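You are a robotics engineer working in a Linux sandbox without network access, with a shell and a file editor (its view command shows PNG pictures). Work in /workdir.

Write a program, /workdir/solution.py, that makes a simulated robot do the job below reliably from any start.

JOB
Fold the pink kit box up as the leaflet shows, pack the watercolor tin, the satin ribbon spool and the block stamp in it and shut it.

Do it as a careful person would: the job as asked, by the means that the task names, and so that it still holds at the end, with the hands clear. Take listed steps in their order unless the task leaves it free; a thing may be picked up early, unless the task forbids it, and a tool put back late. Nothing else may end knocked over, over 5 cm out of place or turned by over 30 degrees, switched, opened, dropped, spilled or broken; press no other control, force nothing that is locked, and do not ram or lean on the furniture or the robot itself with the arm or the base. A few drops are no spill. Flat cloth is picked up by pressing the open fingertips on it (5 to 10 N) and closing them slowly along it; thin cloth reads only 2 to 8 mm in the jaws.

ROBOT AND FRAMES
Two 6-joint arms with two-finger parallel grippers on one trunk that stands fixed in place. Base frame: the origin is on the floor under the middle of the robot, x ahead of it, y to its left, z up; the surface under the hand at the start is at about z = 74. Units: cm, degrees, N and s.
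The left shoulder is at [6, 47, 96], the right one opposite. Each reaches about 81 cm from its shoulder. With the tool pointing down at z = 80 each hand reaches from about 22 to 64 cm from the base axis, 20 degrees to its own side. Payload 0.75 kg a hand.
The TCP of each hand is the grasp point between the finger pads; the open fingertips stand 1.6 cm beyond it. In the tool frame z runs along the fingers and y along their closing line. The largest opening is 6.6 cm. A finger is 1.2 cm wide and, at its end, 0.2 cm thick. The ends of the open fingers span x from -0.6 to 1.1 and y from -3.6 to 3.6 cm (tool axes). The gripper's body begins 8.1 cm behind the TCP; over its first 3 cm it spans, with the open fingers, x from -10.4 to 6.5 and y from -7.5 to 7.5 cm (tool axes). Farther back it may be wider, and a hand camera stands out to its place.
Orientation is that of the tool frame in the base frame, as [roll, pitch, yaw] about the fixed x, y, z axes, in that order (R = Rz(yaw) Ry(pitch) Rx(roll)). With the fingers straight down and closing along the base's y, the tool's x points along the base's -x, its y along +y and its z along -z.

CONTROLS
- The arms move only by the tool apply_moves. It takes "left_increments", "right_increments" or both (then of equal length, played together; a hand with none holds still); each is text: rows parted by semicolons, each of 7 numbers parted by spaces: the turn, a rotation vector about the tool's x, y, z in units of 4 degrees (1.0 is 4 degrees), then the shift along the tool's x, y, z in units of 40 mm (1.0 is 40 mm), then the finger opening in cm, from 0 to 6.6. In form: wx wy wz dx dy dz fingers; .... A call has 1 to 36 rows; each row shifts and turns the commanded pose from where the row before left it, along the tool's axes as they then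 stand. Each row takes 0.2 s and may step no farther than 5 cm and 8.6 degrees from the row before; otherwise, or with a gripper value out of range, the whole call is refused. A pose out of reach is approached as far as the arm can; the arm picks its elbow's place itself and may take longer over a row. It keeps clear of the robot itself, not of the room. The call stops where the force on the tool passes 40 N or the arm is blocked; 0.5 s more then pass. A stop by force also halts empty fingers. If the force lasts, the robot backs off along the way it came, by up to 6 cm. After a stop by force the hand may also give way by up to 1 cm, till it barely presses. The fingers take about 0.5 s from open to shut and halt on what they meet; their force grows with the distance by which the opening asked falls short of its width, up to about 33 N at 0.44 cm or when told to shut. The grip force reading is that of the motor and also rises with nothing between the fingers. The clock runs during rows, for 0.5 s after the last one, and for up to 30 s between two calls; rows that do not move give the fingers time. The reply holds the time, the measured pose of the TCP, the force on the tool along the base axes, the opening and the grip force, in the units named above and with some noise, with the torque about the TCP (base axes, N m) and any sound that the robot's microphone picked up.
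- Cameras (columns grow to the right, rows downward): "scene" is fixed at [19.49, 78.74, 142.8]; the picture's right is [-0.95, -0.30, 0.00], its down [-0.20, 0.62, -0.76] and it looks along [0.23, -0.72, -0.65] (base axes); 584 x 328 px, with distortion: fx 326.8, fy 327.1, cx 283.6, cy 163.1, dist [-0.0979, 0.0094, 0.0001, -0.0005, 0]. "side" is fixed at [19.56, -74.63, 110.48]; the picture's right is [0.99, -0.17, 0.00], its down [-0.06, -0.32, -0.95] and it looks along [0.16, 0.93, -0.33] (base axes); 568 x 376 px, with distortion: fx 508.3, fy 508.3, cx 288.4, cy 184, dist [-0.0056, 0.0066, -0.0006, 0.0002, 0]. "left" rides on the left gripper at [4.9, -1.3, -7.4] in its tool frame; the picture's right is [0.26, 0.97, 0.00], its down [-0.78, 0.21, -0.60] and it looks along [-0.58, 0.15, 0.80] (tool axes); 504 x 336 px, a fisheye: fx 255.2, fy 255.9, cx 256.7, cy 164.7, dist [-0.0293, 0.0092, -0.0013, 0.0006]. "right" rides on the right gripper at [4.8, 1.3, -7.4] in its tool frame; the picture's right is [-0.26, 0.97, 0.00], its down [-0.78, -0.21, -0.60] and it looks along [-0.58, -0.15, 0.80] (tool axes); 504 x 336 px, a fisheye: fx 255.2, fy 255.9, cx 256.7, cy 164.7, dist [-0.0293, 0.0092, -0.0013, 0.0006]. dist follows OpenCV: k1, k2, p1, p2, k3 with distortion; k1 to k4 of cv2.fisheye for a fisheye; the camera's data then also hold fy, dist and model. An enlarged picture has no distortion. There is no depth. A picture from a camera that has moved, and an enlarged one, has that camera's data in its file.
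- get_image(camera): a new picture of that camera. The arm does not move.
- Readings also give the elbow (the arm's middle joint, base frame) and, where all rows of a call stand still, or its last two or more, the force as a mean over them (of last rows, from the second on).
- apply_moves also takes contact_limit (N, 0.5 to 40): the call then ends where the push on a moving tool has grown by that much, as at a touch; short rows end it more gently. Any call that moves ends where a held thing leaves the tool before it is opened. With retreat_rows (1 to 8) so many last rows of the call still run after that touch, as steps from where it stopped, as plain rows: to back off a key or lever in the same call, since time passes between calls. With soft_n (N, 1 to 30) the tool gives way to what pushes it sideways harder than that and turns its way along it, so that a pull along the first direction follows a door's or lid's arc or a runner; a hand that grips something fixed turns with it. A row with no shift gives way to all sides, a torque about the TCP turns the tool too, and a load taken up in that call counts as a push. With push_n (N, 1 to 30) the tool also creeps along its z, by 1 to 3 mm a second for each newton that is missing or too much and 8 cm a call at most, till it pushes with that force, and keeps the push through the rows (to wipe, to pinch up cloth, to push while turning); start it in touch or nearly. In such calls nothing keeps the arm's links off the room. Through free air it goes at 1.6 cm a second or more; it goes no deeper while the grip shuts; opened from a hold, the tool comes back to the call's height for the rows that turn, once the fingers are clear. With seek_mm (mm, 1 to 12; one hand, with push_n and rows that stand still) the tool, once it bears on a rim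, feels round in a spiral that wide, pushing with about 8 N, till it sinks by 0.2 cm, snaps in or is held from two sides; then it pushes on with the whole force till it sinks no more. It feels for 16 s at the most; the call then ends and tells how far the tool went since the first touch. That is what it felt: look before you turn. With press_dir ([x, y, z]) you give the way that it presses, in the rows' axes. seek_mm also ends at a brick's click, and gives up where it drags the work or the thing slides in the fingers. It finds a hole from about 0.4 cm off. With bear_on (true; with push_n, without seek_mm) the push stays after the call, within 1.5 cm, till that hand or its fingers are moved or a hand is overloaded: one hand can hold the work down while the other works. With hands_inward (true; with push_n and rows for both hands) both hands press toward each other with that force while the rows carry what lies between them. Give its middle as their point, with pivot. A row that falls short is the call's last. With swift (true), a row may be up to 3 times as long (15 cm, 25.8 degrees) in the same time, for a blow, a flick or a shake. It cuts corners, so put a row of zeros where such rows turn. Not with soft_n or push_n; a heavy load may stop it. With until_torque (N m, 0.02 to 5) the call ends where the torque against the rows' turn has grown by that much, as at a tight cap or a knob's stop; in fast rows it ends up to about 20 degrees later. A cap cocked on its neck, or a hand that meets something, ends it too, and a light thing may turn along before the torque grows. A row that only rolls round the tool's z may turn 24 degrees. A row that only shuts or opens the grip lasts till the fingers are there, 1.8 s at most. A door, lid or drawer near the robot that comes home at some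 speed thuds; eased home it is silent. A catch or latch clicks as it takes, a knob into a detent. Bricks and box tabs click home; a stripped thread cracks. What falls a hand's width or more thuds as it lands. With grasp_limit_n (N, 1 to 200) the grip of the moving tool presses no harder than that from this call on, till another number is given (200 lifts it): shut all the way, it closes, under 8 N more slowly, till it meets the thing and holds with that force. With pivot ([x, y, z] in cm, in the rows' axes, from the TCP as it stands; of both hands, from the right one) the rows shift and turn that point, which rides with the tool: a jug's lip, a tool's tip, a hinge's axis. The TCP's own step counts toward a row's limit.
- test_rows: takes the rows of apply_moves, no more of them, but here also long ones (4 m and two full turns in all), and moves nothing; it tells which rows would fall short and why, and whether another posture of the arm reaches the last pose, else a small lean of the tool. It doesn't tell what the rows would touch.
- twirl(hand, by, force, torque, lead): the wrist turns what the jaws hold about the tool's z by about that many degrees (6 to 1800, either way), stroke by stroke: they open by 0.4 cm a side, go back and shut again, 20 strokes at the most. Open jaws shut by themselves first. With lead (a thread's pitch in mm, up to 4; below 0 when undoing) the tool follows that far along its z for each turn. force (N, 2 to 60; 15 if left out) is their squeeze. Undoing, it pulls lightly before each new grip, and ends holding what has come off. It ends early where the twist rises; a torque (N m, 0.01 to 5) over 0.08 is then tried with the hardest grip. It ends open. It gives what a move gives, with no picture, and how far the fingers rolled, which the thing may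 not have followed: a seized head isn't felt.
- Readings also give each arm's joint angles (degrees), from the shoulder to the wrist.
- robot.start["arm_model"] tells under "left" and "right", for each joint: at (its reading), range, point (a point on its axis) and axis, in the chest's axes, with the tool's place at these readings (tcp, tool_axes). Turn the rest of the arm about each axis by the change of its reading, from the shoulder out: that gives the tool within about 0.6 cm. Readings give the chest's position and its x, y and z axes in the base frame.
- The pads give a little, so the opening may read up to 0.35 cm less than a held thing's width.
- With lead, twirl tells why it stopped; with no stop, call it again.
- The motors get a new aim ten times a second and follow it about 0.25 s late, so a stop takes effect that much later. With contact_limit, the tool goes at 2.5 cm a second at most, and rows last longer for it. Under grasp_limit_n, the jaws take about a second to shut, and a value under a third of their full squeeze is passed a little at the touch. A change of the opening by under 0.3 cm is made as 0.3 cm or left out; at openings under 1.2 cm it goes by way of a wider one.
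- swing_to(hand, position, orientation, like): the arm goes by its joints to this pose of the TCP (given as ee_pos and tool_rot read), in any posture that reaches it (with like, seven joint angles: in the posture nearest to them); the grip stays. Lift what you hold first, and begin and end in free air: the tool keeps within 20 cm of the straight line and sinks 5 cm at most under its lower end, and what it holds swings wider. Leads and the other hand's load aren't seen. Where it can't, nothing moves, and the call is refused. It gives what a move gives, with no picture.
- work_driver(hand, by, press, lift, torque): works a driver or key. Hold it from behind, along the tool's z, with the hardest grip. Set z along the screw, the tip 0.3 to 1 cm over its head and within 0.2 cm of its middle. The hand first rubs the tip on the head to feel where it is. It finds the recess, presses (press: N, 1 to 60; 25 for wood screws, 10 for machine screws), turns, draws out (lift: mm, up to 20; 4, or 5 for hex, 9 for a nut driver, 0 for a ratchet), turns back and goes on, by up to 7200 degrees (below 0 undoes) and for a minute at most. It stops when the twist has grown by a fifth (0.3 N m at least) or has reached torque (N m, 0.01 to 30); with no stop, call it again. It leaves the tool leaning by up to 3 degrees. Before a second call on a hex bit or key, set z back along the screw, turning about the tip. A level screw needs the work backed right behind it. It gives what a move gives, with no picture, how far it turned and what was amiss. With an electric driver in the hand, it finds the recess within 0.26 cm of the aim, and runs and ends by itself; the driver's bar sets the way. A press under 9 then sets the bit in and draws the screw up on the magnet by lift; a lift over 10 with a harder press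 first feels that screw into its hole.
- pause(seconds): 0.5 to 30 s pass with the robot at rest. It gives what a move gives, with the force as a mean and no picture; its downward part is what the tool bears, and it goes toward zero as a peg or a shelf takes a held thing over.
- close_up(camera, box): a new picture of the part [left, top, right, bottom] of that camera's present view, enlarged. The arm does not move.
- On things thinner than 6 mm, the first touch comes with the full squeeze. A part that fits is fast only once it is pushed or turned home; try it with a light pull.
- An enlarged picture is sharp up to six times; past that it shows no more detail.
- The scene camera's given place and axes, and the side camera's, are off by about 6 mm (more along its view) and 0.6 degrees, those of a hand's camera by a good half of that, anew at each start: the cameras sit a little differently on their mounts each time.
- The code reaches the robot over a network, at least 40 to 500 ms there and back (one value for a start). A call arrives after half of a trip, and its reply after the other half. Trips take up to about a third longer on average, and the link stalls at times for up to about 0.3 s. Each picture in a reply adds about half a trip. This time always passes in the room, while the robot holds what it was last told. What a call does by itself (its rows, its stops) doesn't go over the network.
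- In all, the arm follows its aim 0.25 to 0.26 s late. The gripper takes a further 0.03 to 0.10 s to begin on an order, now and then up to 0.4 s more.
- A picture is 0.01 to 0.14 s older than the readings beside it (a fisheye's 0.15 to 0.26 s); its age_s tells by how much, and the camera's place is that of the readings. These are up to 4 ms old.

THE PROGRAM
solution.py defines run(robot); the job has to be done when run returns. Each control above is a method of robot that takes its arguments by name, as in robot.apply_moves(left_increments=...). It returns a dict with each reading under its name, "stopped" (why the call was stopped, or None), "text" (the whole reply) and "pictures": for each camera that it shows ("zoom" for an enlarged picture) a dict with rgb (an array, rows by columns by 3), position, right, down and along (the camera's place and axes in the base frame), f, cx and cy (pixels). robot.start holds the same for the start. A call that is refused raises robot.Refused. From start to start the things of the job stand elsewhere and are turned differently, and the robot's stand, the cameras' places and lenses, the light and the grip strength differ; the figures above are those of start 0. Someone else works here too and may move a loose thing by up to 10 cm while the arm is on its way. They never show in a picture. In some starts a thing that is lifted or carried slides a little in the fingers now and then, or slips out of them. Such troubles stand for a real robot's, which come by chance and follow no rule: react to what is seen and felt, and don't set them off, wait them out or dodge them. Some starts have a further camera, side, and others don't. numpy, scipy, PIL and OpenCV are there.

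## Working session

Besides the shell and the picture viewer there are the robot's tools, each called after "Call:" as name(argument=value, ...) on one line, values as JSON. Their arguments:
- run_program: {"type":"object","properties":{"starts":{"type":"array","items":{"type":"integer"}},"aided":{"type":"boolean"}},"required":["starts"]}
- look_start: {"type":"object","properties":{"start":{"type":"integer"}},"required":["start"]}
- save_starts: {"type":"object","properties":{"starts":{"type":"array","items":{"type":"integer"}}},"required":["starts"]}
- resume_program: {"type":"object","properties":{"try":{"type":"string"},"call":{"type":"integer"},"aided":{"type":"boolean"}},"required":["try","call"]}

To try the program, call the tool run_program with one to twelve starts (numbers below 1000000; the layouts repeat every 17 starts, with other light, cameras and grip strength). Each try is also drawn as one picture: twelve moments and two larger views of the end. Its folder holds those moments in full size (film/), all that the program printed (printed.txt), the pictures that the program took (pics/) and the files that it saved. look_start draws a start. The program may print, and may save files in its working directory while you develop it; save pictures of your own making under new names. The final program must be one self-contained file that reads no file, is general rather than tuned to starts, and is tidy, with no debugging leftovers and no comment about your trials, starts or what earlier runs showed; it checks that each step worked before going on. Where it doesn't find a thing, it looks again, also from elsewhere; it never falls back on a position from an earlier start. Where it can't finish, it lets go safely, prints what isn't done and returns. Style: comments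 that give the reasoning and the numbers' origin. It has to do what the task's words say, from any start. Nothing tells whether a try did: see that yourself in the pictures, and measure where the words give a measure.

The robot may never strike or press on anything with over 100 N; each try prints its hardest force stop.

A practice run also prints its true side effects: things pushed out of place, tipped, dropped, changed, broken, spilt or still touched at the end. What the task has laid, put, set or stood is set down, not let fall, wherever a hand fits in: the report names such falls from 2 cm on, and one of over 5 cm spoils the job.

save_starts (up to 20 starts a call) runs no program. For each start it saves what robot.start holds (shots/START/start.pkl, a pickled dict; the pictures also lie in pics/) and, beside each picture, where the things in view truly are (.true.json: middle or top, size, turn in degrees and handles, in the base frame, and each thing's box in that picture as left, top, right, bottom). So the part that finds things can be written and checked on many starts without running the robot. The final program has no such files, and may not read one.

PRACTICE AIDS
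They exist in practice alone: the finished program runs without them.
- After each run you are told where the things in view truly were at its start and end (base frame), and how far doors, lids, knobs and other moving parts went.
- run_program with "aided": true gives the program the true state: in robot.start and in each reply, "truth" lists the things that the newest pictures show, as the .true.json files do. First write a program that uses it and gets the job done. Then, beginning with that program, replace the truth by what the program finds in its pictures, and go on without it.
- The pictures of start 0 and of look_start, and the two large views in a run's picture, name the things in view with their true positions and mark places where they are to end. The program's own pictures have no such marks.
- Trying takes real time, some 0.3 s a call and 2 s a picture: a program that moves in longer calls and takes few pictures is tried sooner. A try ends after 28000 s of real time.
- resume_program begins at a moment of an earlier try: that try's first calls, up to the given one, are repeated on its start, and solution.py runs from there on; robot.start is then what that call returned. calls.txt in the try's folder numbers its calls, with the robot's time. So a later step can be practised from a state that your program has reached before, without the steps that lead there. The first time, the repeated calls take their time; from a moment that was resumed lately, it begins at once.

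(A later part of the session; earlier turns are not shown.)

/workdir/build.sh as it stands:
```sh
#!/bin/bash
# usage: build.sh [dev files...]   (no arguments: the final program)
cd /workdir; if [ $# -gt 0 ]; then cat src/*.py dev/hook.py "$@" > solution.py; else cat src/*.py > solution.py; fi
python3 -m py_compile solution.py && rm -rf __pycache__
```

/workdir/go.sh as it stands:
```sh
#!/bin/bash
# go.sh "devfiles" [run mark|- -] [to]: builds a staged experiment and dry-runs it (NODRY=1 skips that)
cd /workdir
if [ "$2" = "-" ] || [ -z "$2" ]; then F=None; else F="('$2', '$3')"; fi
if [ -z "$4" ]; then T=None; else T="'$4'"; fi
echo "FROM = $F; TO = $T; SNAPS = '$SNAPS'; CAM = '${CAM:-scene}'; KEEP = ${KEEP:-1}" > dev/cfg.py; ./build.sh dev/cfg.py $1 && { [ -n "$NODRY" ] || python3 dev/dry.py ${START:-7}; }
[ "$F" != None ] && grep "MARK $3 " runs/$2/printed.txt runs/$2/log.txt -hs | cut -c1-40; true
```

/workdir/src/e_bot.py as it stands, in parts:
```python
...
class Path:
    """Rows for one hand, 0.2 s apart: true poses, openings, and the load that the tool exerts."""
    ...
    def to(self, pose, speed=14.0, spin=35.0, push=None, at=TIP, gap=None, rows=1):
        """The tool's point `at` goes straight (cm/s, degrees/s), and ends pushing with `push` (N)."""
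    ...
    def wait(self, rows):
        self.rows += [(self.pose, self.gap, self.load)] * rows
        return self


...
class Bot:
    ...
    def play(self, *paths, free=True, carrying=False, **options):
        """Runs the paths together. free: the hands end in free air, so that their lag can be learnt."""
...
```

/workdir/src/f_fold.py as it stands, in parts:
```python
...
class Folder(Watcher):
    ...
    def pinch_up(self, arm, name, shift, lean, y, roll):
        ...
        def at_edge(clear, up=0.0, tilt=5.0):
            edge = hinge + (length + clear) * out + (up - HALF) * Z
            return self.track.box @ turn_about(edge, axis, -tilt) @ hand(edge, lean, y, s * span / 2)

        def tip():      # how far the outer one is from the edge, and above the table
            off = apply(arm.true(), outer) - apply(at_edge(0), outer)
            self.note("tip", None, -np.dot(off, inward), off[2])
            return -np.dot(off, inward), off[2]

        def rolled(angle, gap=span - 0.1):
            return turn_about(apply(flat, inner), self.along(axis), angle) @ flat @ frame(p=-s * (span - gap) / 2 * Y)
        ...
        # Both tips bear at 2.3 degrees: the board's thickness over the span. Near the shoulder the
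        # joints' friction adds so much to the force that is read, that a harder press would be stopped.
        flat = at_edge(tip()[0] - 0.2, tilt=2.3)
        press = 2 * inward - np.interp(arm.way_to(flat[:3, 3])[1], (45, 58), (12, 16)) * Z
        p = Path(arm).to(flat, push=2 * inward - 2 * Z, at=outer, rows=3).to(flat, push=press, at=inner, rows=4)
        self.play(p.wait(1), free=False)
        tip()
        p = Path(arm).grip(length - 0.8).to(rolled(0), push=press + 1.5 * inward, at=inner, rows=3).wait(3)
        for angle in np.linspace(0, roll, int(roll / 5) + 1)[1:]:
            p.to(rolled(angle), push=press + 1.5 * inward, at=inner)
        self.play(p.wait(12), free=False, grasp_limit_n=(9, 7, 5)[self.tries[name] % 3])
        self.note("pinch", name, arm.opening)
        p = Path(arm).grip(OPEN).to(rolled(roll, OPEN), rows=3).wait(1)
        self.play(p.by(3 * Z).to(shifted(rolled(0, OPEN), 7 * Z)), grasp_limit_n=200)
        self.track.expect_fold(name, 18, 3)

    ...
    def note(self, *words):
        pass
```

```bash
cd /workdir && cat src/e_bot.py src/e_see.py
```

```text
# ---------------------------------------------------------------- moving

class Path:
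    """Rows for one hand, 0.2 s apart: true poses, openings, and the load that the tool exerts."""

    def __init__(self, arm):
        self.arm, self.rows = arm, []
        self.pose, self.gap, self.load = arm.wish, arm.gap, arm.load

    def to(self, pose, speed=14.0, spin=35.0, push=None, at=TIP, gap=None, rows=1):
        """The tool's point `at` goes straight (cm/s, degrees/s), and ends pushing with `push` (N)."""
        a, b = (np.r_[apply(T, at), lean_and_twist(T[:3, :3])] for T in (self.pose, pose))
        n = max(int(max(np.linalg.norm((b - a)[:3]) / speed, np.linalg.norm((b - a)[3:]) / spin) / 0.2) + 1, rows)
        load = np.zeros(6) if push is None else np.r_[push, np.cross(pose[:3, :3] @ at, push)]
        gap = self.gap if gap is None else gap
        for s in np.arange(1, n + 1) / n:
            x = a + s * (b - a)         # never through a twist of 180 degrees, where the wrist ends
            T = frame(from_rotvec(x[3:6]) @ rot(Z, x[6]) @ DOWN, x[:3]) @ frame(p=-at)
            self.rows.append((T, self.gap + s * (gap - self.gap), self.load + s * (load - self.load)))
        self.pose, self.gap, self.load = pose, gap, load
        return self

    def through(self, poses, speed=4.0, spin=30.0):
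        for pose in poses:
            self.to(pose, speed, spin)
        return self

    def over(self, pose, height, gap=None):
        """Up to that height of the fingertips, across, and down to pose."""
        def raised(T):
            return self.arm.in_reach(shifted(T, max(TABLE_Z + height - apply(T, TIP)[2], 0) * Z))
        return self.to(raised(self.pose)).to(raised(pose), gap=gap).to(pose, 10)

    def by(self, shift, speed=10.0):
        return self.to(shifted(self.pose, shift), speed)

    def grip(self, gap, rows=0):
        self.gap = gap
        return self.wait(rows)

    def wait(self, rows):
        self.rows += [(self.pose, self.gap, self.load)] * rows
        return self


def tool(point, z, y, finger=0.0):
    """Tool pose with the fingers along z, closing as nearly along y as can be, and their end at point.
    finger is the place along the closing line of the fingertip that is meant (0: their middle)."""
    z = unit(z)
    y = unit(y - z * np.dot(y, z))
    R = np.column_stack([np.cross(y, z), y, z])
    return frame(R, point - R @ (TIP + finger * Y))


def hand(point, z, y, finger=0.0):
    """As tool(), but where the 0.96 cm long end edge slants, its lower corner has the point's height."""
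    T = tool(point, z, y, finger)
    return shifted(T, 0.48 * abs(T[2, 0]) * Z)


def leaning(deg, toward):
    """The fingers' direction when the hand leans from the upright toward that level direction."""
    return -np.cos(np.radians(deg)) * Z - np.sin(np.radians(deg)) * unit(toward)


def cis(deg):
    return np.cos(np.radians(deg)), np.sin(np.radians(deg))


class Bot:
    def __init__(self, robot):
        self.robot = robot
        self.arms = {side: Arm(robot.start, side) for side in ("left", "right")}
        self.left, self.right = self.arms["left"], self.arms["right"]
        self.track = Tracker(self.arms)
        self.heard = ""
        self.first = {name: View(data, name, self.arms.get(name)) for name, data in robot.start["pictures"].items()}

    def call(self, name, **arguments):
        reply = getattr(self.robot, name)(**arguments)
        self.heard += "".join(re.findall("heard:.*", reply["text"]))
        if "left_ee_pos" in reply:
            for arm in self.arms.values():
                arm.update(reply)
        return reply

    def play(self, *paths, free=True, carrying=False, **options):
        """Runs the paths together. free: the hands end in free air, so that their lag can be learnt."""
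        count = max(len(p.rows) for p in paths)
        for p in paths:
            p.wait(count - len(p.rows))
            if not p.arm.touching:
                p.arm.q_wish = p.arm.q
        done, playing = 0, list(paths)
        while done < count:
            part = range(done, done + -(-(count - done) // -(-(count - done) // 36)))
            plans = [copy.copy(p.arm) for p in playing]     # a row out of reach must leave the arms as they are
            rows = {a.side + "_increments": ";".join(a.row(*p.rows[i]) for i in part) for a, p in zip(plans, playing)}
            for a, p in zip(plans, playing):
                vars(p.arm).update(vars(a))
            reply = self.call("apply_moves", **rows, **options)
            short = re.search(".*out of reach.*", reply["text"])
            done, why = part.stop, short.group() if short else reply["stopped"]
            if not why:
                continue
            for arm in self.arms.values():
                arm.restart()
            row = re.search(r"row (\d+)", why)
            lost = row and "left the tool" in why
            if carrying or not lost:        # card that gives way in the fingers ends a call too
                for p in paths:
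                    p.arm.give_up()
                raise (Slipped if lost else Trouble)("a move was stopped: " + why)
            done = min(part.start + int(row.group(1)), count - 2)
            idle = [arm for arm in self.arms.values() if all(p.arm is not arm for p in paths)]
            playing = list(paths) + [Path(arm).wait(count) for arm in idle]       # a holding hand presses anew
            for p in playing:
                p.arm.q_wish, p.arm.lead = p.arm.q, np.zeros(6)
        for p in paths:
            p.arm.touching = not free
            if free:
                p.arm.learn_lag()
        return reply

    def settle(self, arm, pose=None, within=0.08, tries=4):
        """Small moves through free air until the fingertips are where they are wished."""
        pose = arm.wish if pose is None else pose
        for _ in range(tries):
            if np.linalg.norm(apply(arm.true(), TIP) - apply(pose, TIP)) < within:
                break
            self.play(Path(arm).to(pose).wait(1))

    def picture(self, name):
        return View(self.call("get_image", camera=name)["pictures"][name], name, self.arms.get(name))

    def zoom(self, name, points):
        """An enlarged picture of a fixed camera that holds these points."""
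        full = self.first[name]
        px = full.project(points)
        lo = np.clip(px.min(0) - 4, 0, (full.w - 20, full.h - 20))
        box = [float(v) for v in (*lo, *np.clip(px.max(0) + 4, lo + 19, (full.w, full.h)))]
        return View(self.call("close_up", camera=name, box=box)["pictures"]["zoom"], name)


# ---------------------------------------------------------------- looking

SURE = 0.66         # a thing's print scores over 0.7 from close by; wood, box and leaflet under 0.6
MAP_LO, MAP_HI = (15, -60), (85, 40)


def footprint(name, pose):
    """Points round a thing's foot."""
    ring = np.array([(*cis(a), 0) for a in range(0, 360, 15)])
    if name != SPOOL:
        ring /= np.abs(ring).max(1, keepdims=True)
    return apply(pose, ring * SIZE[name] / 2)


def distance_to(name, pose, points):
    """The level distance of each point from a thing."""
    half = vec(*SIZE[name][:2]) / 2
    r = half[0] if name == SPOOL else 0
    return np.linalg.norm(np.maximum(np.abs(apply(inv(pose), points)[..., :2]) - half + r, 0), axis=-1) - r


class Watcher(Bot):
    def __init__(self, robot):
        super().__init__(robot)
        self.fixed = [name for name in self.first if name not in self.arms]
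        self.things = {}
        self.table = np.zeros(np.subtract(MAP_HI, MAP_LO)[::-1])      # votes for table top, a cm a cell

    def adopt(self, track):
        self.track = track
        for side, arm in self.arms.items():
            arm.offsets = track.x[track.at[side]].copy()

    def find_box(self, views, near=None):
        """The best fit that starts from where any one view shows the box's outline."""
        fits = [self.track.fitted(views)] if near else []
        for pose, score in (self.track.search(view, near) for view in views):
            if score > 0.35 and all(gap_between(pose, f.box)[0] > 1.5 for f in fits):
                guess = self.track.copy()
                guess.place_box(pose, 1.5, 3)
                fits.append(guess.fitted(views))
        return max(fits, key=Tracker.score, default=self.track)

    def see(self, *arms, **doubts):
        """Measures box and folds with the fixed cameras and these hands'. doubts names folds that
        may not have come out as expected, each with the range in which it may be."""
        around = np.vstack([self.track.corners() + d for d in (3 * X, -3 * X, 3 * Y, -3 * Y, 4 * Z)])
        views = [self.zoom(name, around) for name in self.fixed] + [self.picture(arm.side) for arm in arms]
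        self.track.loosen()
        best = self.track.fitted(views)
        if best.share() < 0.7:
            views += [self.picture(name) for name in self.fixed]
            best = self.find_box(views, near=40)
        prior = self.track.copy()
        for name, (lo, hi) in doubts.items():
            for angle in np.arange(lo, hi + 1, 14):
                guess = prior.copy()
                guess.place_box(best.box, 0.8, 2.5)
                guess.expect_fold(name, angle, 6)
                guess = guess.fitted(views)
                if guess.score() > best.score() + 4:
                    best = guess
            prior.expect_fold(name, best.angles[name], 5)
        self.seen(views, best)
        if best.share() < 0.5:
            raise Trouble("the box cannot be made out")
        self.adopt(best)
        return views

    def box_distance(self, point):
        """How far a point is beside or before the tray."""
        u, v, _ = apply(inv(self.track.box), point)
        return np.hypot(max(abs(u) - SIDE_U, 0), max(-WALL_V - v, 0))

    def walled_in(self, point):
        return self.track.angles["front"] > 45 and self.box_distance(point) == 0

    def look_at(self, arm, point, height=9.0, swing=0.0):
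        """Brings a hand's camera to look at a point from the shoulder's side, or swing degrees round."""
        way, _ = arm.way_to(point)
        for short, more in product((1 if self.walled_in(point) else 7, 14, 21, 28), (0, 30, -30, 60, -60)):
            sight = rot(Z, swing + more) @ way
            poses = [hand(point + height * Z - short * sight - height * np.tan(np.radians(lean)) * way,
                          leaning(lean, -way), np.cross(Z, sight)) for lean in (0, 10, 20, 30)]
            pose = min(poses, key=arm.strain)
            if arm.strain(pose) < np.inf and pose[0, 3] > 26:      # the arms' platform ends at x = 17
                self.play(Path(arm).over(pose, height + 2, gap=OPEN).wait(1))
                return True
        return False

    def rest(self, *arms):
        """Hands go up to their own sides, where their cameras still see the box."""
        paths = []
        for arm in arms:
            s = 1 if arm is self.left else -1
            pose = hand(vec(33, 3 + 26 * s, TABLE_Z + 19), leaning(10, s * Y), vec(s, 0.5, 0))
            if gap_between(arm.wish, pose)[0] > 1:
                paths.append(Path(arm).over(pose, 19, gap=OPEN).wait(1))
        if paths:
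            self.play(*paths)

    def withdraw(self):
        """Both hands let go of what they touch, back away along their fingers and go to rest."""
        for arm in sorted(self.arms.values(), key=lambda arm: np.linalg.norm(arm.load)):     # the holding one last
            arm.give_up()
            p = Path(arm).grip(min(arm.opening + 1.5, OPEN), 3)
            try:
                self.play(p.to(arm.in_reach(p.pose @ frame(p=-7 * Z)), 6), grasp_limit_n=200)
            except Trouble as why:
                print("Backing away:", why)
        for arm in sorted(self.arms.values(), key=lambda arm: -arm.wish[2, 3]):
            try:
                self.rest(arm)
            except Trouble:
                self.swing_home(arm)

    def swing_home(self, arm):
        """Where no straight way leads out of a posture, the arm goes back to its first one."""
        start = self.robot.start
        self.call("swing_to", hand=arm.side, position=start[arm.side + "_ee_pos"],
                  orientation=start[arm.side + "_tool_rot"], like=start[arm.side + "_joint angles"])
        arm.restart()
        arm.give_up()

    def nearer(self, point):
        """The hand that is to deal with a point; the other one makes room. A raised lid bars the left one."""
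        arm = self.right if self.right.way_to(point)[1] < 73 or self.track.angles["back"] > 15 else self.left
        self.rest(self.left if arm is self.right else self.right)
        return arm

    def map_table(self, view):
        votes = np.where(view.wood | (view.tint > PINK), 1, -1) * ~view.robot
        votes, seen = view.plan(votes.astype(np.float32), self.track.camera(view)[0], frame(p=TABLE_Z * Z), MAP_LO, MAP_HI, 1)
        self.table += votes * seen

    def on_table(self, points):
        return np.mean(sample(self.table, points[:, :2] - MAP_LO) > 0) > 0.9

    def candidates(self, name, views, foot, radius):
        """Where the views may show a thing, best first, but not on another: (score, pose)."""
        found = [m for view in views for m in find_thing(name, view, self.track.camera(view)[0], foot, radius)]
        others = [(n, T) for n, T in self.things.items() if n != name]
        found = [m for m in found if min(arm.way_to(m[1][:3, 3])[1] for arm in self.arms.values()) < 78]
        return sorted((m for m in found if all(distance_to(n, T, m[1][:3, 3]) > 0.3 for n, T in others)), key=lambda m: -m[0])

    def spot(self, name, arm, foot):
        """Takes a thing's pose from a hand's picture, if that shows it near foot."""
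        found = self.candidates(name, [self.picture(arm.side)], foot, 12)
        self.spotted(name, found)
        known = found and name in self.things and gap_between(found[0][1], self.things[name])[0] < 1.5
        if not found or found[0][0] < SURE - 0.1 * known:
            return False
        self.things[name] = found[0][1]
        return True

    def confirm(self, name, foot):
        """Looks at a place from close by, and anew if the thing shows beside it."""
        for _ in range(3):
            arm = self.nearer(foot)
            if not (self.look_at(arm, foot) and self.spot(name, arm, foot)):
                break
            foot, before = self.things[name][:3, 3], foot
            if np.linalg.norm(foot - before) < 4:
                return True
        self.things.pop(name, None)
        return False

    def survey(self, names):
        """Finds things anew: from high up and with the fixed cameras, then each from close by."""
        middle = vec(48, -12, TABLE_Z)
        area = middle + np.array([(x, y, 0) for x in (-24, 24) for y in (-28, 28)])
        for swing in (0, -35, 35):
            self.rest(self.left)
            views = []
            for x, y in ((42, -8), (60, -4), (60, -26), (42, -28)):
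                if self.look_at(self.right, vec(x, y, TABLE_Z), 19, swing):
                    views.append(self.picture("right"))
                    self.map_table(views[-1])
            views += [self.zoom(name, area) for name in self.fixed] + [self.picture("left")]
            for name in [n for n in SIZE if n in names and n not in self.things]:
                tried = []
                for score, pose in self.candidates(name, views, middle, 34):
                    if len(tried) < 4 and score > SURE - 0.1 and all(gap_between(pose, T)[0] > 6 for T in tried):
                        tried.append(pose)
                        if self.confirm(name, pose[:3, 3]):
                            break
            if all(name in self.things for name in names):
                return
        raise Trouble("the %s is not to be found" % " and the ".join(n for n in names if n not in self.things))

    def locate(self, name):
        if not (name in self.things and self.confirm(name, self.things[name][:3, 3])):
            self.survey([name])

    def seen(self, views, best):
        pass

    def spotted(self, name, found):
        pass
```

```bash
cd /workdir && cat dev/z1.py dev/z2.py dev/hook.py
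```

```text
DRY = 'DRY' in globals() and DRY
class Dev(Job):
    def note(self, *words):
        if DRY: return
        if words[0] == 'tip': self.tips = getattr(self, 'tips', []); t = '(%.2f %.2f)' % words[2:]; self.tips += [t] * (t not in self.tips[-1:])
        if words[0] == 'pinch': print('    ', *self.tips); self.tips = []
        if words[1] is None: return
        if words[1] == 'tabs': return wall(self, words[0]) if 'rim' in TRUTH else 0
        if SNAPS and re.search(SNAPS, '%s %s' % words[:2]):
            pts = [[u, v, z] for u in (-13, 13) for v in (-20, 14) for z in (0, 10)]
            if words[1] in ('flap', 'wingL', 'wingR', 'back'): pts = [[u, v, z] for u in (-14, 14) for v in (-9, 30) for z in (0, 18)]
            if words[1] == 'lid': pts = [[u, v, z] for u in (-10, 10) for v in (-11, 11) for z in (0, 16)]
            snap(self, CAM if CAM in self.first else 'scene', words[0], pts)
        print('   .', *words, tr())
    def withdraw(self):
        print('   TROUBLE at call', self.ncall, tr())
        for a in self.arms.values(): print('  ', a.side, 'tip', tip_in_box(self, a), 'gap', a.opening, 'F', a.force, 'q', np.round(a.q))
        for c in self.first: snap(self, c, 'trouble')
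        super().withdraw()
    def picture(self, name):
        v = super().picture(name); v.file = self.ncall, name; return v
    def zoom(self, name, points):
        v = super().zoom(name, points); v.file = self.ncall, 'zoom'; return v
    def seen(self, views, best):
        _os.makedirs('s', exist_ok=True); d = _dump(self); d['first'] = {}
        _pk.dump(([{k: x for k, x in _slim(v).items()} for v in views], d), open('s/%03d_see.pk' % self.ncall, 'wb')) if KEEP else 0
        if 'pink kit box' not in TRUTH: return print('   see[%d] %.2f' % (self.ncall, best.share()), best.box[:2, 3], round(yaw_of(best.box), 1), ' '.join('%s=%d' % (n, a) for n, a in best.angles.items() if abs(a - self.__dict__.setdefault('was', {}).get(n, 0)) > 4 and not self.was.update({n: a})))
        t = TRUTH['pink kit box']; p = best.box; e = np.r_[p[:2, 3] - t['centre'][:2], wrap(yaw_of(p) - t['yaw'])]
        bad = ['%s %.0f not %.0f' % (n, a, TRUTH[n]['now']) for n, a in best.angles.items() if n in TRUTH and 'old' not in TRUTH[n] and abs(a - TRUTH[n]['now']) > 5]
        news = tr().split('tilt')[1][3:]; jump = np.abs(e - getattr(self, 'err', e * 0)); self.err = e
        if bad or news and KEEP or best.share() < 0.8 or max(jump[:2]) > 0.25 or jump[2] > 1.5:
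            print('   see[%d] %.2f' % (self.ncall, best.share()), t['centre'][:2], t['yaw'], 'err', e, news, '!!' * bool(bad), ', '.join(bad))
    def spotted(self, name, found):
        t = TRUTH.get(name); s, p = found[0] if found else (0, None)
        e = None if p is None or t is None else np.r_[p[:2, 3] - t['centre'][:2], wrap(yaw_of(p) - t['yaw'], 180) * (name != SPOOL)]
        if s < 0.8 or e is not None and (max(abs(e[:2])) > 0.5 or abs(e[2]) > 4): print('   spot[%d] %s %.2f' % (self.ncall, name[-5:], s), e, t and t['centre'])
    def move_thing(self, arm, name, grip, width, goal):
        a = self.things[name][:2, 3]; r = super().move_thing(arm, name, grip, width, goal)
        t = TRUTH.get(name); print('   move', arm.side, name[-5:], a, 'lean %.0f' % np.degrees(np.arccos(-grip[2, 2])), '->', goal[:2, 3], round(wrap(yaw_of(goal), 180)), t and (t['centre'], t['yaw'], t['tilt']), r); return r
    def draw_near(self, arm, name):
        a = self.things[name][:2, 3]; super().draw_near(arm, name); t = TRUTH.get(name)
        print('   draw', arm.side, name[-5:], a, '->', self.things[name][:2, 3], t and (t['centre'], t['yaw']))
if DRY:
    class Dev(Dev):
        def see(self, *a, **k): pass
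        def picture(self, name): return self.first[name]
        def zoom(self, name, points): return self.first[name]
        def map_table(self, view): self.table += 1
        def spot(self, name, arm, foot): return True
        def press_rim(self, arm): super().press_rim(arm); self.heard = 'click'
        def check_grip(self, *a): pass
        def candidates(self, name, *a):
            t = TRUTH[name]; self.things[name] = flat_pose(*t['centre'][:2], 74, t['yaw']); return [(1, self.things[name])]
def run(robot):
    if FROM: b = restore(Dev, robot, *FROM)
    else: _truth(robot.start); b = Dev(robot)
    stages(b, [(f.__name__, f) for _, f in b.steps()], FROM and FROM[1], TO)
def pinch_up(self, arm, name, shift, lean, y, roll):
    """Lifts a flat panel. The outer fingertip slides over the table till it pushes the free edge,
    which leaves the inner one just behind the crease. That presses down, the fingers take the
    panel by its width, and the hand rolls about the crease. The grip is light, since a pad that is
    squeezed in by as much as the board is thick jumps over the edge; so the hand also draws
    inward, which keeps the outer pad on the edge."""
    hinge, out = self.hinge_of(name, shift)
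    s, length, axis = np.sign(np.dot(y, out)), REACH[kind(name)], PANELS[name].axis
    span = min(length + 0.37, OPEN)
    outer, inner, inward = TIP + s * span / 2 * Y, TIP - s * span / 2 * Y, -self.along(out)

    def at_edge(clear, up=0.0, tilt=5.0):
        edge = hinge + (length + clear) * out + (up - HALF) * Z
        return self.track.box @ turn_about(edge, axis, -tilt) @ hand(edge, lean, y, s * span / 2)

    def tip():      # how far the outer one is from the edge, and above the table
        off = apply(arm.true(), outer) - apply(at_edge(0), outer)
        self.note("tip", None, -np.dot(off, inward), off[2])
        return -np.dot(off, inward), off[2]

    def rolled(angle, gap=span - 0.1):
        return turn_about(apply(flat, inner), self.along(axis), angle) @ flat @ frame(p=-s * (span - gap) / 2 * Y)
    self.come_to((arm, at_edge(1.2, 2.5), span))
    for low in (0.05, 0.2, 0.35):
        # A joint that turns back shifts the tip by more than the board is thick, so the approach is shallow.
        self.play(Path(arm).to(at_edge(1.6, 0.8), 5).to(at_edge(1.1, 0.5), 2).wait(1))
        tip()
        self.play(Path(arm).to(at_edge(0.6, 0.3), 2).wait(1))
        tip()
        p = Path(arm).to(at_edge(0.3, 0.05 - low), 2)
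        for clear in (-0.5, -0.9, -1.3, -1.7):      # a tip that rubs on the table stays behind
            self.play(p.to(at_edge(clear, -low), 2, push=(1 - clear) * inward - Z, at=outer).wait(1), free=False)
            p = Path(arm)
            if tip()[0] < -0.25:
                break
        if tip()[1] < 0.2:
            break
        self.play(Path(arm).to(at_edge(clear, 1)))
        self.see(arm)
    # Both tips bear at 2.3 degrees: the board's thickness over the span. Near the shoulder the
    # joints' friction adds so much to the force that is read, that a harder press would be stopped.
    flat = at_edge(tip()[0] - 0.2, tilt=2.3)
    press = 2 * inward - np.interp(arm.way_to(flat[:3, 3])[1], (45, 58), (12, 16)) * Z
    p = Path(arm).to(flat, push=2 * inward - 2 * Z, at=outer, rows=3).to(flat, push=press, at=inner, rows=4)
    self.play(p.wait(1), free=False)
    tip()
    def look(label, r):
        B = inv(self.track.box) @ arm.true()
        print('   %-6s' % label, np.array([apply(B, TIP + k * s * arm.opening / 2 * Y)[[0, 2]] for k in (-1, 1)]).ravel(), 'tilt %.1f' % np.degrees(np.arcsin(s * B[2, 1])), 'gap', arm.opening, 'grip', r[arm.side + '_grip_force'], 'F', arm.force, TRUTH['pink kit box']['centre'][0], '->', TRUTH[name]['now'])
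        full = self.picture('left'); c = full.project(apply(arm.read, [outer - 0.5 * Z]))[0]
        pic = self.call('close_up', camera='left', box=[float(v) for v in (c[0] - 50, c[1] - 40, c[0] + 50, c[1] + 40)])['pictures']['zoom']
        cv2.imwrite('tip_%s.png' % label, pic['rgb'][..., ::-1])
        pic = self.zoom('side', apply(arm.true(), [outer + d for d in (vec(0, 2, 1), vec(0, -8, -2))])); cv2.imwrite('side_%s.png' % label, pic.rgb[..., ::-1])
    r = self.play(Path(arm).grip(length - 0.8).to(rolled(0), push=press + 1.5 * inward, at=inner, rows=3).wait(3), free=False, grasp_limit_n=7); look('00', r)
    for angle in (2, 4, 7, 10, 14, 18):
        r = self.play(Path(arm).to(rolled(angle), push=press + 1.5 * inward, at=inner), free=False); look('%02d' % angle, r)
        if arm.opening < 5.7: break

def run(robot):
    b = restore(Dev, robot, *FROM)
    b.make_room(b.right)
    pinch_up(b, b.left, "sideR", 6, leaning(12, Y), X, 24)


# ======== development harness ========
import pickle as _pk, os as _os, glob as _gl, time as _tm
np.set_printoptions(linewidth=200, suppress=True, precision=2)
TRUTH = {}
if 'DRY' not in globals() and 'load_all' not in globals() and _os.getcwd().startswith('/workdir/runs'):
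    _print = print
    def print(*a, **k):
        with open('log.txt', 'a') as f: _print(*a, file=f)
SHORT = {'left side': 'sideL', 'right side': 'sideR', 'left front ear': 'frontearL', 'right front ear': 'frontearR',
         'left back ear': 'backearL', 'right back ear': 'backearR', 'front wall': 'front', 'wall top': 'rim',
         'inner wall': 'inner', 'back wall': 'back', 'lid': 'lid', 'left lid wing': 'wingL', 'right lid wing': 'wingR', 'lid flap': 'flap'}
def _truth(reply):
    if reply.get('truth'):
        for t in TRUTH.values(): t['old'] = True
        for t in reply['truth']:
            n = t['name']; TRUTH[SHORT.get(n[13:], n) if n.startswith('pink kit box ') else n] = t
_said = {}
def _news(n):
    v = TRUTH[n]['now']
    if abs(v - _said.get(n, 0)) < 0.7: return False
    _said[n] = v; return True
def tr(*names):
    b = TRUTH.get('pink kit box')
    return ('box %s %s tilt %s ' % (b['centre'], b['yaw'], b['tilt']) if b else '') + ' '.join('%s=%s%s' % (n, TRUTH[n]['now'], '?' * ('old' in TRUTH[n])) for n in HINGES if n in TRUTH and _news(n))
_call = Bot.call
def _dev_call(self, name, **kw):
    r = _call(self, name, **kw); _truth(r); self.ncall = getattr(self, 'ncall', 0) + 1
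    self.time = r.get('time_s', getattr(self, 'time', 0))
    for line in r.get('text', '').split('\n'):
        if name not in ('get_image', 'close_up') and line and not re.match('left|right|chest|time_s|stop', line): print('   [%d] %s' % (self.ncall, line[:150]))
    if r.get('stopped'): print('   [%d] STOP %s' % (self.ncall, r['stopped'][:90]), r.get('left_force'), r.get('right_force'))
    return r
Bot.call = _dev_call
def _dump(b):
    d = {k: v for k, v in b.__dict__.items() if k not in ('robot', 'arms', 'left', 'right', 'track', 'first')}
    arms = {s: {k: (v.__dict__ if k == 'chain' else v) for k, v in a.__dict__.items()} for s, a in b.arms.items()}
    return dict(bot=d, arms=arms, track={k: v for k, v in b.track.__dict__.items() if k != 'arms'}, first={k: _slim(v) for k, v in b.first.items()}, truth=dict(TRUTH))
def _make(cls, d):
    o = cls.__new__(cls); o.__dict__.update(d); return o
def _slim(v):
    return {k: x for k, x in v.__dict__.items() if k not in ('pink', 'tint', 'robot', 'wood')}
def _view(name, d, b):
    v = _make(View, d); v.name = name; v.classify()
    if name in b.arms and not hasattr(v, 'basis'): a = b.arms[name]; v.read, v.basis = a.read, a.offset_basis(a.q)
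    return v
def _load(cls, s, robot=None):
    b = _make(cls, s['bot']); b.robot = robot; b.heard = ''; b.__dict__.setdefault('tries', Counter()); b.__dict__.setdefault('packed', set())
    b.arms = {k: _make(Arm, dict(v, chain=_make(Chain, v['chain']))) for k, v in s['arms'].items()}
    b.left, b.right = b.arms['left'], b.arms['right']
    b.track = _make(Tracker, dict(s['track'], arms=b.arms)); b.first = {k: _view(k, v, b) for k, v in s['first'].items()}
    TRUTH.update(s['truth'])
    return b
def mark(b, name):
    _pk.dump(_dump(b), open('st_%s.pkl' % name, 'wb')); print('MARK %s call %d t=%.1f' % (name, getattr(b, 'ncall', 0), getattr(b, 'time', 0)), tr())
def restore(cls, robot, run, name):
    b = _load(cls, _pk.load(open('/workdir/runs/%s/st_%s.pkl' % (run, name), 'rb')), robot); return b
def tip_in_box(b, arm, finger=0.0):
    return apply(inv(b.track.box) @ arm.true(), TIP + finger * Y)
def snap(b, name, label, pts=None):
    pts = [[u, v, z] for u in (-15, 15) for v in (-15, 15) for z in (0, 9)] if pts is None else pts
    pic = b.picture(name) if name in b.arms else b.zoom(name, apply(b.track.box, pts))
    keep(b, name, pic, label); return pic
def keep(b, name, pic, label):
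    _os.makedirs('s', exist_ok=True); f = 's/%03d_%s_%s' % (getattr(b, 'ncall', 0), label, name)
    cv2.imwrite(f + '.png', pic.rgb[..., ::-1])
    d = _dump(b); d['first'] = {}
    _pk.dump((name, _slim(pic), d), open(f + '.pkl', 'wb'))
_restore0 = restore
def restore(cls, robot, run, name):
    b = _restore0(cls, robot, run, name)
    for a in b.arms.values():
        if not hasattr(a, 'load'): a.load, a.lead = np.zeros(6), np.zeros(6)
    return b

def sync(b, picture=True):
    """Box pose and folds from the truth."""
    if 'DRY' in globals(): return
    if picture:
        late = b.track.angles['inner'] > 80
        keep(b, 'scene', b.zoom('scene', apply(b.track.box, [[u, v, z] for u in (-16, 16) for v in ((6, 34) if late else (-21, 34)) for z in (0, 16 if late else 9)])), 'sync')
    for n in HINGES:
        if n in TRUTH and 'old' not in TRUTH[n]: b.track.expect_fold(n, TRUTH[n]['now'], 0.3)
    t = TRUTH['pink kit box']; i = b.track.at['box'].start; yaw = t['yaw']
    for n in ('lid', 'inner', 'back'):
        if n in TRUTH and 'old' not in TRUTH[n]:
            d = np.array(TRUTH[n]['centre'][:2]) - t['centre'][:2]
            if np.linalg.norm(d) > 10:
                y2 = wrap(np.degrees(np.arctan2(d[1], d[0])) - 90, 180); yaw = np.clip(y2, yaw - 0.5, yaw + 0.5); break
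    for k, v, sd in ((0, t['centre'][0], 0.05), (1, t['centre'][1], 0.05), (5, yaw, 0.3)): b.track.reset(i + k, v, sd)
def stages(b, steps, first=None, last=None):
    names = [n for n, _ in steps]
    for n, f in steps[(names.index(first) + 1 if first else 0):(names.index(last) + 1 if last else None)]:
        if globals().get('DRY'): f()
        elif not b.attempt(f): return print('GAVE UP', n, tr())
        mark(b, n)
def restore_at(cls, robot, run, pkl):
    s = _pk.load(open(_gl.glob('/workdir/runs/%s/s/%s*.pkl' % (run, pkl))[0], 'rb'))[2]
    s['first'] = _pk.load(open(_gl.glob('/workdir/runs/%s/st_*.pkl' % run)[0], 'rb'))['first']
    return _load(cls, s, robot)
def wall(b, label):
    f, r, i = (TRUTH[n]['now'] for n in ('front', 'rim', 'inner'))
    tab = apply(panel_frames(dict(b.track.angles, front=f, rim=r, inner=i))['inner'], (0, -20.87, 0))
    print('   %-10s %.1f %.1f %.1f tab' % (label, f, r, i), tab[1:], 'tip', tip_in_box(b, b.right), 'gap', b.right.opening, 'Fz', b.right.force[2])
```

```bash
cd /workdir && cat src/c_arm.py; grep -h "" runs/080_start8/log.txt | head -30; ls runs | tail -20
```

```text
# ---------------------------------------------------------------- one arm: where it is, how to aim it

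DOWN = np.diag([-1.0, 1.0, -1.0])      # fingers down, closing along the base's y
TIP = vec(0.33, 0, 1.6)                # middle of the fingers' end edge, in the tool frame
WRIST = vec(0, 0, -20)                 # where the last three joints meet, in the tool frame
ARM_LENGTH = 58.0                      # shoulder to wrist, with the elbow still a little bent
OPEN = 6.6
STIFFNESS = vec(0.85, 4.0, 4.0, 1.3, 0.7, 0.18)      # N m for a degree that a joint trails its command


class Trouble(Exception):
    """The job cannot go on."""


class Slipped(Trouble):
    """A carried thing has left the fingers."""


def gravity_torque(tool, points, axes):
    """N m on each joint, from rough link masses (kg); the filters scale it to the real arm."""
    masses = [(1, 0.8, 0.3 * points[1] + 0.7 * points[2]), (2, 0.32, (points[2] + points[3]) / 2),
              (3, 0.41, (points[3] + points[4]) / 2), (4, 0.12, (points[4] + points[5]) / 2),
              (5, 0.6, apply(tool, (-1.5, 0, -11)))]
    lever = np.zeros((6, 3))
    for link, m, p in masses:
        lever[:link + 1] += m * (p - points[:link + 1])
    return -0.0981 * (axes[:, 0] * lever[:, 1] - axes[:, 1] * lever[:, 0])


def lean_and_twist(R):
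    """An orientation as a lean of the fingers from straight down (rotation vector) after a twist."""
    axis = np.cross(-Z, R[:, 2])
    lean = unit(axis) * np.degrees(np.arctan2(np.linalg.norm(axis), -R[2, 2]))
    return np.r_[lean, yaw_of(from_rotvec(-lean) @ R @ DOWN.T)]


def carried(r):
    """Takes a shift and turn about a point to the shift and turn of the point r away from it."""
    K = np.eye(6)
    K[:3, 3:] = np.radians(np.cross(np.eye(3), r)).T
    return K


def nudged(T, e):
    """T shifted by e[:3] and turned by e[3:] about its own origin, in base axes."""
    return frame(from_rotvec(e[3:6]) @ T[:3, :3], T[:3, 3] + e[:3])


class Arm:
    """Two linear models stand between a wish and a command, both learnt while working.

    The true hand differs from its reading by offsets of the tool, the foot and the joints and by
    flex under weight (`offsets`, kept by the Tracker). The reading trails the command by each
    joint's friction, by sag and by what is unknown of the first command (`lag`, kept here).
    """
    OFFSET_SD = np.r_[0.4, 0.4, 0.4, 0.7, 0.7, 3.0, 0.4, 0.4, 0.4, 0.4, 0.4, 0.4,
                      0.8, 0.8, 0.8, 2.0, 2.0, 0.1, 0.2, 0.8, 0.8, 0.5]

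    def __init__(self, start, side):
        self.side, self.chain = side, Chain(start, side)
        self.offsets = np.zeros(len(self.OFFSET_SD))
        self.mount = np.eye(4)          # error of the camera's seat, in the tool frame
        self.q = self.chain.q0
        self.update(start)
        self.gap = OPEN
        # Dead bands (degrees), first command's error, sag (degrees per N m), local bias.
        self.lag = np.r_[0.09, 0.78, 0.35, 0.12, 0.18, 0.13, np.zeros(6), 0.15, 0.1, 0.55, 0.45, -0.2, np.zeros(6)]
        self.lag_cov = np.diag(np.r_[0.04, 0.12, 0.12, 0.08, 0.08, 0.06, np.zeros(6),
                                     0.04, 0.1, 0.5, 0.5, 0.7, [0.1] * 6] ** 2)
        self.touching = False
        self.restart()
        self.give_up()

    def update(self, reply):
        s = self.side
        self.read = frame(Rotation.from_euler("xyz", reply[s + "_tool_rot"], degrees=True).as_matrix(),
                          reply[s + "_ee_pos"])
        self.q = self.chain.ik(self.read, np.array(reply[s + "_joint angles"])[Chain.USED], 3)[0]
        self.opening = reply[s + "_finger_gap"]
        self.force = np.array(reply[s + "_force"], float)

    def offset_basis(self, q):
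        T, J = self.chain.jacobian(q)
        g = gravity_torque(*self.chain.links(q))
        return np.hstack([np.kron(np.eye(2), T[:3, :3]), carried(T[:3, 3] - self.chain.points[1]),
                          J[:, :5], (J * g)[:, 1:]])

    def true(self):
        """Where the tool truly is."""
        return nudged(self.read, self.offset_basis(self.q) @ self.offsets)

    def solve(self, pose, q):
        """Joint readings at which the tool truly has this pose, and the miss."""
        for _ in range(2):
            e = self.offset_basis(q) @ self.offsets
            q, miss = self.chain.ik(frame(from_rotvec(-e[3:]) @ pose[:3, :3], pose[:3, 3] - e[:3]), q)
        return q, miss

    def way_to(self, point):
        """The level direction from the shoulder to a point, and how far that is."""
        away = (point - self.chain.points[1]) * (1, 1, 0)
        return unit(away), np.linalg.norm(away)

    def in_reach(self, pose):
        """The pose, drawn level toward the shoulder as far as it is beyond the arm's length."""
        wrist = apply(pose, WRIST)
        way, far = self.way_to(wrist)
        most = np.sqrt(max(ARM_LENGTH ** 2 - (wrist[2] - self.chain.points[1, 2]) ** 2, 0))
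        return shifted(pose, min(most - far, 0) * way)

    def strain(self, pose):
        """A cost for the posture at this pose: stretched, near a joint's end, or with the wrist
        straight, where it would spin. Infinite where the pose is out of easy reach."""
        away = apply(pose, WRIST) - self.chain.points[1]
        spin, azimuth = lean_and_twist(pose[:3, :3])[3], np.degrees(np.arctan2(away[1], away[0]))
        if np.linalg.norm(away) > ARM_LENGTH or abs(spin) > 140:
            return np.inf
        s = self.chain.axes[0, 2]
        q, miss = self.chain.ik(pose, (s * azimuth, 30, 80, 0, 60, np.clip(s * (azimuth - spin), -170, 170)), 12)
        if miss > 0.1 or not (q[1] < 68 and 12 < q[4] < 115 and abs(q[3]) < 85 and abs(q[5]) < 160):
            return np.inf
        return max(45 - q[2], 0) / 10 + max(35 - q[4], 0) / 10 + abs(q[5]) / 90

    def lag_basis(self, q, friction):
        T, J = self.chain.jacobian(q)
        g = gravity_torque(*self.chain.links(q))
        soft_inverse = np.linalg.solve(J.T @ J + 2e-3 * np.eye(6), J.T)
        return np.hstack([-np.diag(friction), soft_inverse @ carried(T[:3, 3] - self.anchor),
                          np.diag(g)[:, 1:], np.eye(6)])

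    def row(self, pose, gap, load):
        """The row that brings the tool truly to pose; commands lead by the lag and by the load."""
        q, miss = self.solve(pose, self.q_wish)
        if miss > 0.3:
            raise Trouble("the %s hand cannot reach %s" % (self.side, np.round(pose[:3, 3], 1)))
        step = q - self.q_wish
        lead = self.chain.jacobian(q)[1].T @ (load * vec(1, 1, 1, *[np.pi / 180] * 3)) * 0.573 / STIFFNESS
        self.friction = np.clip(self.friction + (step + 0.2 * (lead - self.lead)) / 0.12, -1, 1)
        self.load, self.lead = load, lead
        self.lag_cov[17:, 17:] += np.eye(6) * 0.0012 * np.abs(step).max()
        self.q_cmd = q + lead - self.lag_basis(q, self.friction) @ self.lag
        new = self.chain.fk(self.q_cmd)
        x = untwist(inv(self.cmd) @ new)
        x /= max(1.0, np.linalg.norm(x[:3]) / 4.9, np.linalg.norm(x[3:]) / 8.5)
        self.cmd, self.q_wish, self.wish, self.gap = self.cmd @ twist(x), q, pose, gap
        return " ".join("%.5f" % v for v in (*x[3:] / 4, *x[:3] / 4, gap))

    def learn_lag(self):
        """After a move through free air, the lag that was left tells the model's terms."""
        H = self.lag_basis(self.q, self.friction)
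        noise = np.diag(0.07 ** 2 + ((1 - np.abs(self.friction)) * self.lag[:6]) ** 2)
        K = self.lag_cov @ H.T @ np.linalg.inv(H @ self.lag_cov @ H.T + noise)
        self.lag = self.lag + K @ (self.q - self.q_cmd - H @ self.lag)
        self.lag_cov = self.lag_cov - K @ H @ self.lag_cov

    def restart(self):
        """At the start and after a stop, the command is the one that just bears the arm where it is."""
        self.anchor = self.read[:3, 3].copy()
        self.friction = np.zeros(6)     # the side of its dead band that each joint is on, -1 to 1
        self.lag[6:12] = self.lag_cov[6:12, :] = self.lag_cov[:, 6:12] = 0
        self.lag_cov[6:12, 6:12] = np.diag([0.25, 0.25, 0.4, 0.7, 0.7, 0.4]) ** 2
        self.cmd = self.chain.fk(self.q - self.lag_basis(self.q, self.friction) @ self.lag)

    def give_up(self):
        """The wish becomes the pose where the tool is, with no load."""
        self.q_wish, self.wish = self.q.copy(), self.true()
        self.load = np.zeros(6)         # what the tool is asked to exert: N and N cm about the TCP
        self.lead = np.zeros(6)         # the joints' lead that exerts it
   00     [ 6.84  0.13 13.18 -0.13] tilt -2.3 gap 6.34 grip 4.7 F [12.2 -7.9 18.9] 37.8 -> 0.0
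   02     [ 6.65  0.16 12.91  0.07] tilt -0.9 gap 6.27 grip 6.1 F [ 4.8 -1.7 13.3] 37.5 -> 1.4
   04     [ 6.53  0.16 12.77  0.24] tilt 0.7 gap 6.24 grip 4.7 F [11.1 -6.7 13.2] 37.4 -> 2.9
   07     [ 6.51  0.19 12.71  0.55] tilt 3.4 gap 6.21 grip 4.9 F [11.5 -8.  14. ] 37.4 -> 5.5
   10     [ 6.46  0.14 12.63  0.81] tilt 6.2 gap 6.21 grip 4.4 F [ 9.9 -6.7 15. ] 37.3 -> 8.4
   14     [ 6.43  0.15 12.54  1.29] tilt 10.6 gap 6.21 grip 6.8 F [10.9 -7.2 14.7] 37.3 -> 12.7
   18     [ 6.41  0.19 12.41  1.68] tilt 14.0 gap 6.18 grip 5.6 F [ 9.1 -6.3 13.9] 37.3 -> 16.3
073_start15
074_start0
074_start1
074_start11
074_start14
074_start15
074_start6
075_start1
076_start1
077_start1
078_start0
078_start1
078_start2
078_start3
078_start4
078_start5
078_start8
078_start9
079_start8
080_start8
```

```bash
cd /workdir && python3 - <<'E'
import re
f='src/f_fold.py'; s=open(f).read()
old=s[s.index("        for angle in np.linspace(0, roll, int(roll / 5) + 1)[1:]:"):s.index('        self.note("pinch", name, arm.opening)')]
new='''        limit, first_step = ((9, 1), (7, 5), (7, 1), (5, 5))[self.tries[name] % 4]      # N, degrees a row
        for angle in np.r_[first_step:10:first_step, np.linspace(10, roll, int(roll / 5) - 1)]:
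            p.to(rolled(angle), push=press + 1.5 * inward, at=inner)
        self.play(p.wait(12), free=False, grasp_limit_n=limit)
'''
s=s.replace(old,new)
s=s.replace('''            self.play(Path(arm).to(at_edge(1.6, 0.8), 5).to(at_edge(1.1, 0.5), 2).wait(1))
            tip()
            self.play(Path(arm).to(at_edge(0.6, 0.3), 2).wait(1))
            tip()
''','''            self.play(Path(arm).to(at_edge(1.6, 0.8), 5).to(at_edge(1.1, 0.5), 2).wait(1))
            self.play(Path(arm).to(at_edge(0.6, 0.3), 2).wait(1))
''').replace('''        self.play(p.wait(1), free=False)
        tip()
''','''        self.play(p.wait(1), free=False)
''')
open(f,'w').write(s)
E
./go.sh dev/z1.py 078_start8 make_ready break_creases 2>&1 | tail -5
```

```text
  !! pinch:1879/pinch_up:1327 step -24.6 left row 13/26 q [ 46.  39.  99. -68.  15.  16.]
  !! pinch:1879/pinch_up:1330 step -28.4 left row 6/12 q [ 43.  35.  95. -29.  20. -23.]
dry ok: 28 moves, 84 s
MARK make_ready call 107 t=181.3 box [39
```

Call:
resume_program(try="078_start8", call=107, aided=true)

```text
start 8: the program ran to its end; ended at 346 s after 80 calls; force stops 0; side effects: none; picture: runs/081_start8/film.png
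truly, at the start (base frame, cm): pink kit box middle [44.2, 10.5, 74.1], turned -7.0 degrees; watercolor tin middle [56.1, -33.9, 74.8], turned -48.0 degrees; pink kit box inside top [44.2, 10.7, 74.3], turned -7.0 degrees; satin ribbon spool middle [58.5, -19.9, 74.8], turned -115.0 degrees; block stamp middle [41.5, -21.3, 74.8], turned 42.0 degrees; pink kit box left front ear middle [31.1, 1.9, 74.1], turned to -0.0 degrees (shut 90.0, open 0.0); pink kit box inner wall middle [41.9, -7.1, 74.1], turned to -0.0 degrees (shut 90.0, open 0.0); pink kit box left side middle [32.4, 12.0, 74.1], turned to -0.0 degrees (shut 90.0, open 0.0); pink kit box wall top middle [42.3, -3.7, 74.1], turned to -0.0 degrees (shut 90.0, open 0.0); pink kit box front wall middle [42.8, -0.2, 74.1], turned to -0.0 degrees (shut 90.0, open 0.0); pink kit box left back ear middle [33.8, 22.2, 74.1], turned to 0.0 degrees (shut 90.0, open 0.0); pink kit box right front ear middle [54.5, -1.2, 74.1], turned to -0.0 degrees (shut 90.0, open 0.0); pink kit box back wall middle [45.5, 21.3, 74.1], turned to -0.0 degrees (shut 90.0, open 0.0); pink kit box right side middle [55.9, 9.0, 74.1], turned to -0.0 degrees (shut 90.0, open 0.0); pink kit box left lid wing middle [36.4, 33.2, 74.1], turned to 0.0 degrees (shut 90.0, open 0.0); pink kit box right back ear middle [57.2, 19.2, 74.1], turned to 0.0 degrees (shut 90.0, open 0.0)
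truly, at the end (base frame, cm): pink kit box middle [42.2, 6.8, 74.2], turned 0.0 degrees; watercolor tin middle [56.1, -33.9, 74.8], turned -48.0 degrees; pink kit box inside top [42.2, 6.9, 74.3], turned 0.0 degrees; satin ribbon spool middle [58.5, -19.9, 74.8], turned -115.0 degrees; block stamp middle [47.1, -24.1, 74.8], turned 29.0 degrees; pink kit box inner wall middle [42.2, -10.9, 75.0], turned to 15.8 degrees (shut 90.0, open 0.0); pink kit box wall top middle [42.2, -7.5, 74.2], turned to 0.1 degrees (shut 90.0, open 0.0); pink kit box front wall middle [42.2, -4.1, 74.2], turned to -0.0 degrees (shut 90.0, open 0.0); pink kit box left front ear middle [30.6, -3.5, 75.1], turned to 0.0 degrees (shut 90.0, open 0.0); pink kit box lid middle [42.2, 27.9, 74.1], turned to 0.0 degrees (shut 90.0, open 0.0); pink kit box back wall middle [42.2, 17.6, 74.2], turned to 0.0 degrees (shut 90.0, open 0.0); pink kit box right front ear middle [53.9, -3.5, 75.1], turned to 0.0 degrees (shut 90.0, open 0.0); pink kit box left lid wing middle [31.6, 28.2, 74.2], turned to 0.0 degrees (shut 90.0, open 0.0); pink kit box left back ear middle [30.5, 17.0, 75.1], turned to 0.0 degrees (shut 90.0, open 0.0); pink kit box right lid wing middle [52.7, 28.3, 74.2], turned to 0.0 degrees (shut 90.0, open 0.0); pink kit box right back ear middle [53.8, 17.1, 75.1], turned to 0.0 degrees (shut 90.0, open 0.0)
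truly, parts that move: pink kit box left front ear turns from 90 (shut) to 0 (open) degrees: -0 at the start, -0 to -0 on the way, 0 at the end; pink kit box inner wall turns from 90 (shut) to 0 (open) degrees: -0 at the start, -0 to 38.2 on the way, 15.8 at the end; pink kit box left side turns from 90 (shut) to 0 (open) degrees: -0 at the start, -0.1 to 41.1 on the way, 17.9 at the end; pink kit box wall top turns from 90 (shut) to 0 (open) degrees: -0 at the start, -0 to 8.9 on the way, 0.1 at the end; pink kit box front wall turns from 90 (shut) to 0 (open) degrees: -0 at the start, -0.1 to 0.1 on the way, -0 at the end; pink kit box left back ear turns from 90 (shut) to 0 (open) degrees: 0 at the start, 0 to 0 on the way, 0 at the end; pink kit box right front ear turns from 90 (shut) to 0 (open) degrees: -0 at the start, -0 to -0 on the way, 0 at the end; pink kit box back wall turns from 90 (shut) to 0 (open) degrees: -0 at the start, -0 to -0 on the way, 0 at the end
```

```bash
cd /workdir && cut -c1-200 runs/081_start8/log.txt; ./go.sh dev/z1.py 2>&1 | tail -3
```

```text
     (-0.62 -0.00)
   . pinch sideR 5.28 box [37.4, 5.4, 74.1] 0.0 tilt 0 sideR=0.7
   see[121] 0.98 [37.4, 5.5] 0.0 err [-0.38 -0.22  0.12] sideR=1.4  
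     (-0.66 -0.00)
   . pinch sideR 5.98 box [37.5, 5.3, 74.1] 0.0 tilt 0 sideR=39.5
   see[147] 0.98 [37.4, 5.3] 0.0 err [-0.3  -0.22  0.11] sideR=16.9  
     (-0.94 -0.06)
   . pinch sideL 6.34 box [42.2, 5.1, 74.1] 0.0 tilt 0 sideL=41.1
   see[173] 0.95 [42.2, 5.1] 0.0 err [-0.31 -0.12 -0.09] sideL=17.9  
     (-1.08 0.00)
   . pinch inner 6.21 box [42.3, 7.2, 74.2] 0.0 tilt 0 rim=8.9 inner=38.2
   see[187] 0.97 [42.2, 6.8] 0.0 err [-0.37 -0.2   0.4 ] rim=0.1 inner=15.8  
MARK break_creases call 187 t=343.7 box [42.2, 6.8, 74.2] 0.0 tilt 0 
  !! bend:1864/fold_ear:1396 hands 3.0 row 57/78
  !! bend:1864/fold_over:1359 step -27.3 left row 21/40 q [ 31.  28. 117. -75.  20.  12.]
dry ok: 167 moves, 683 s
```

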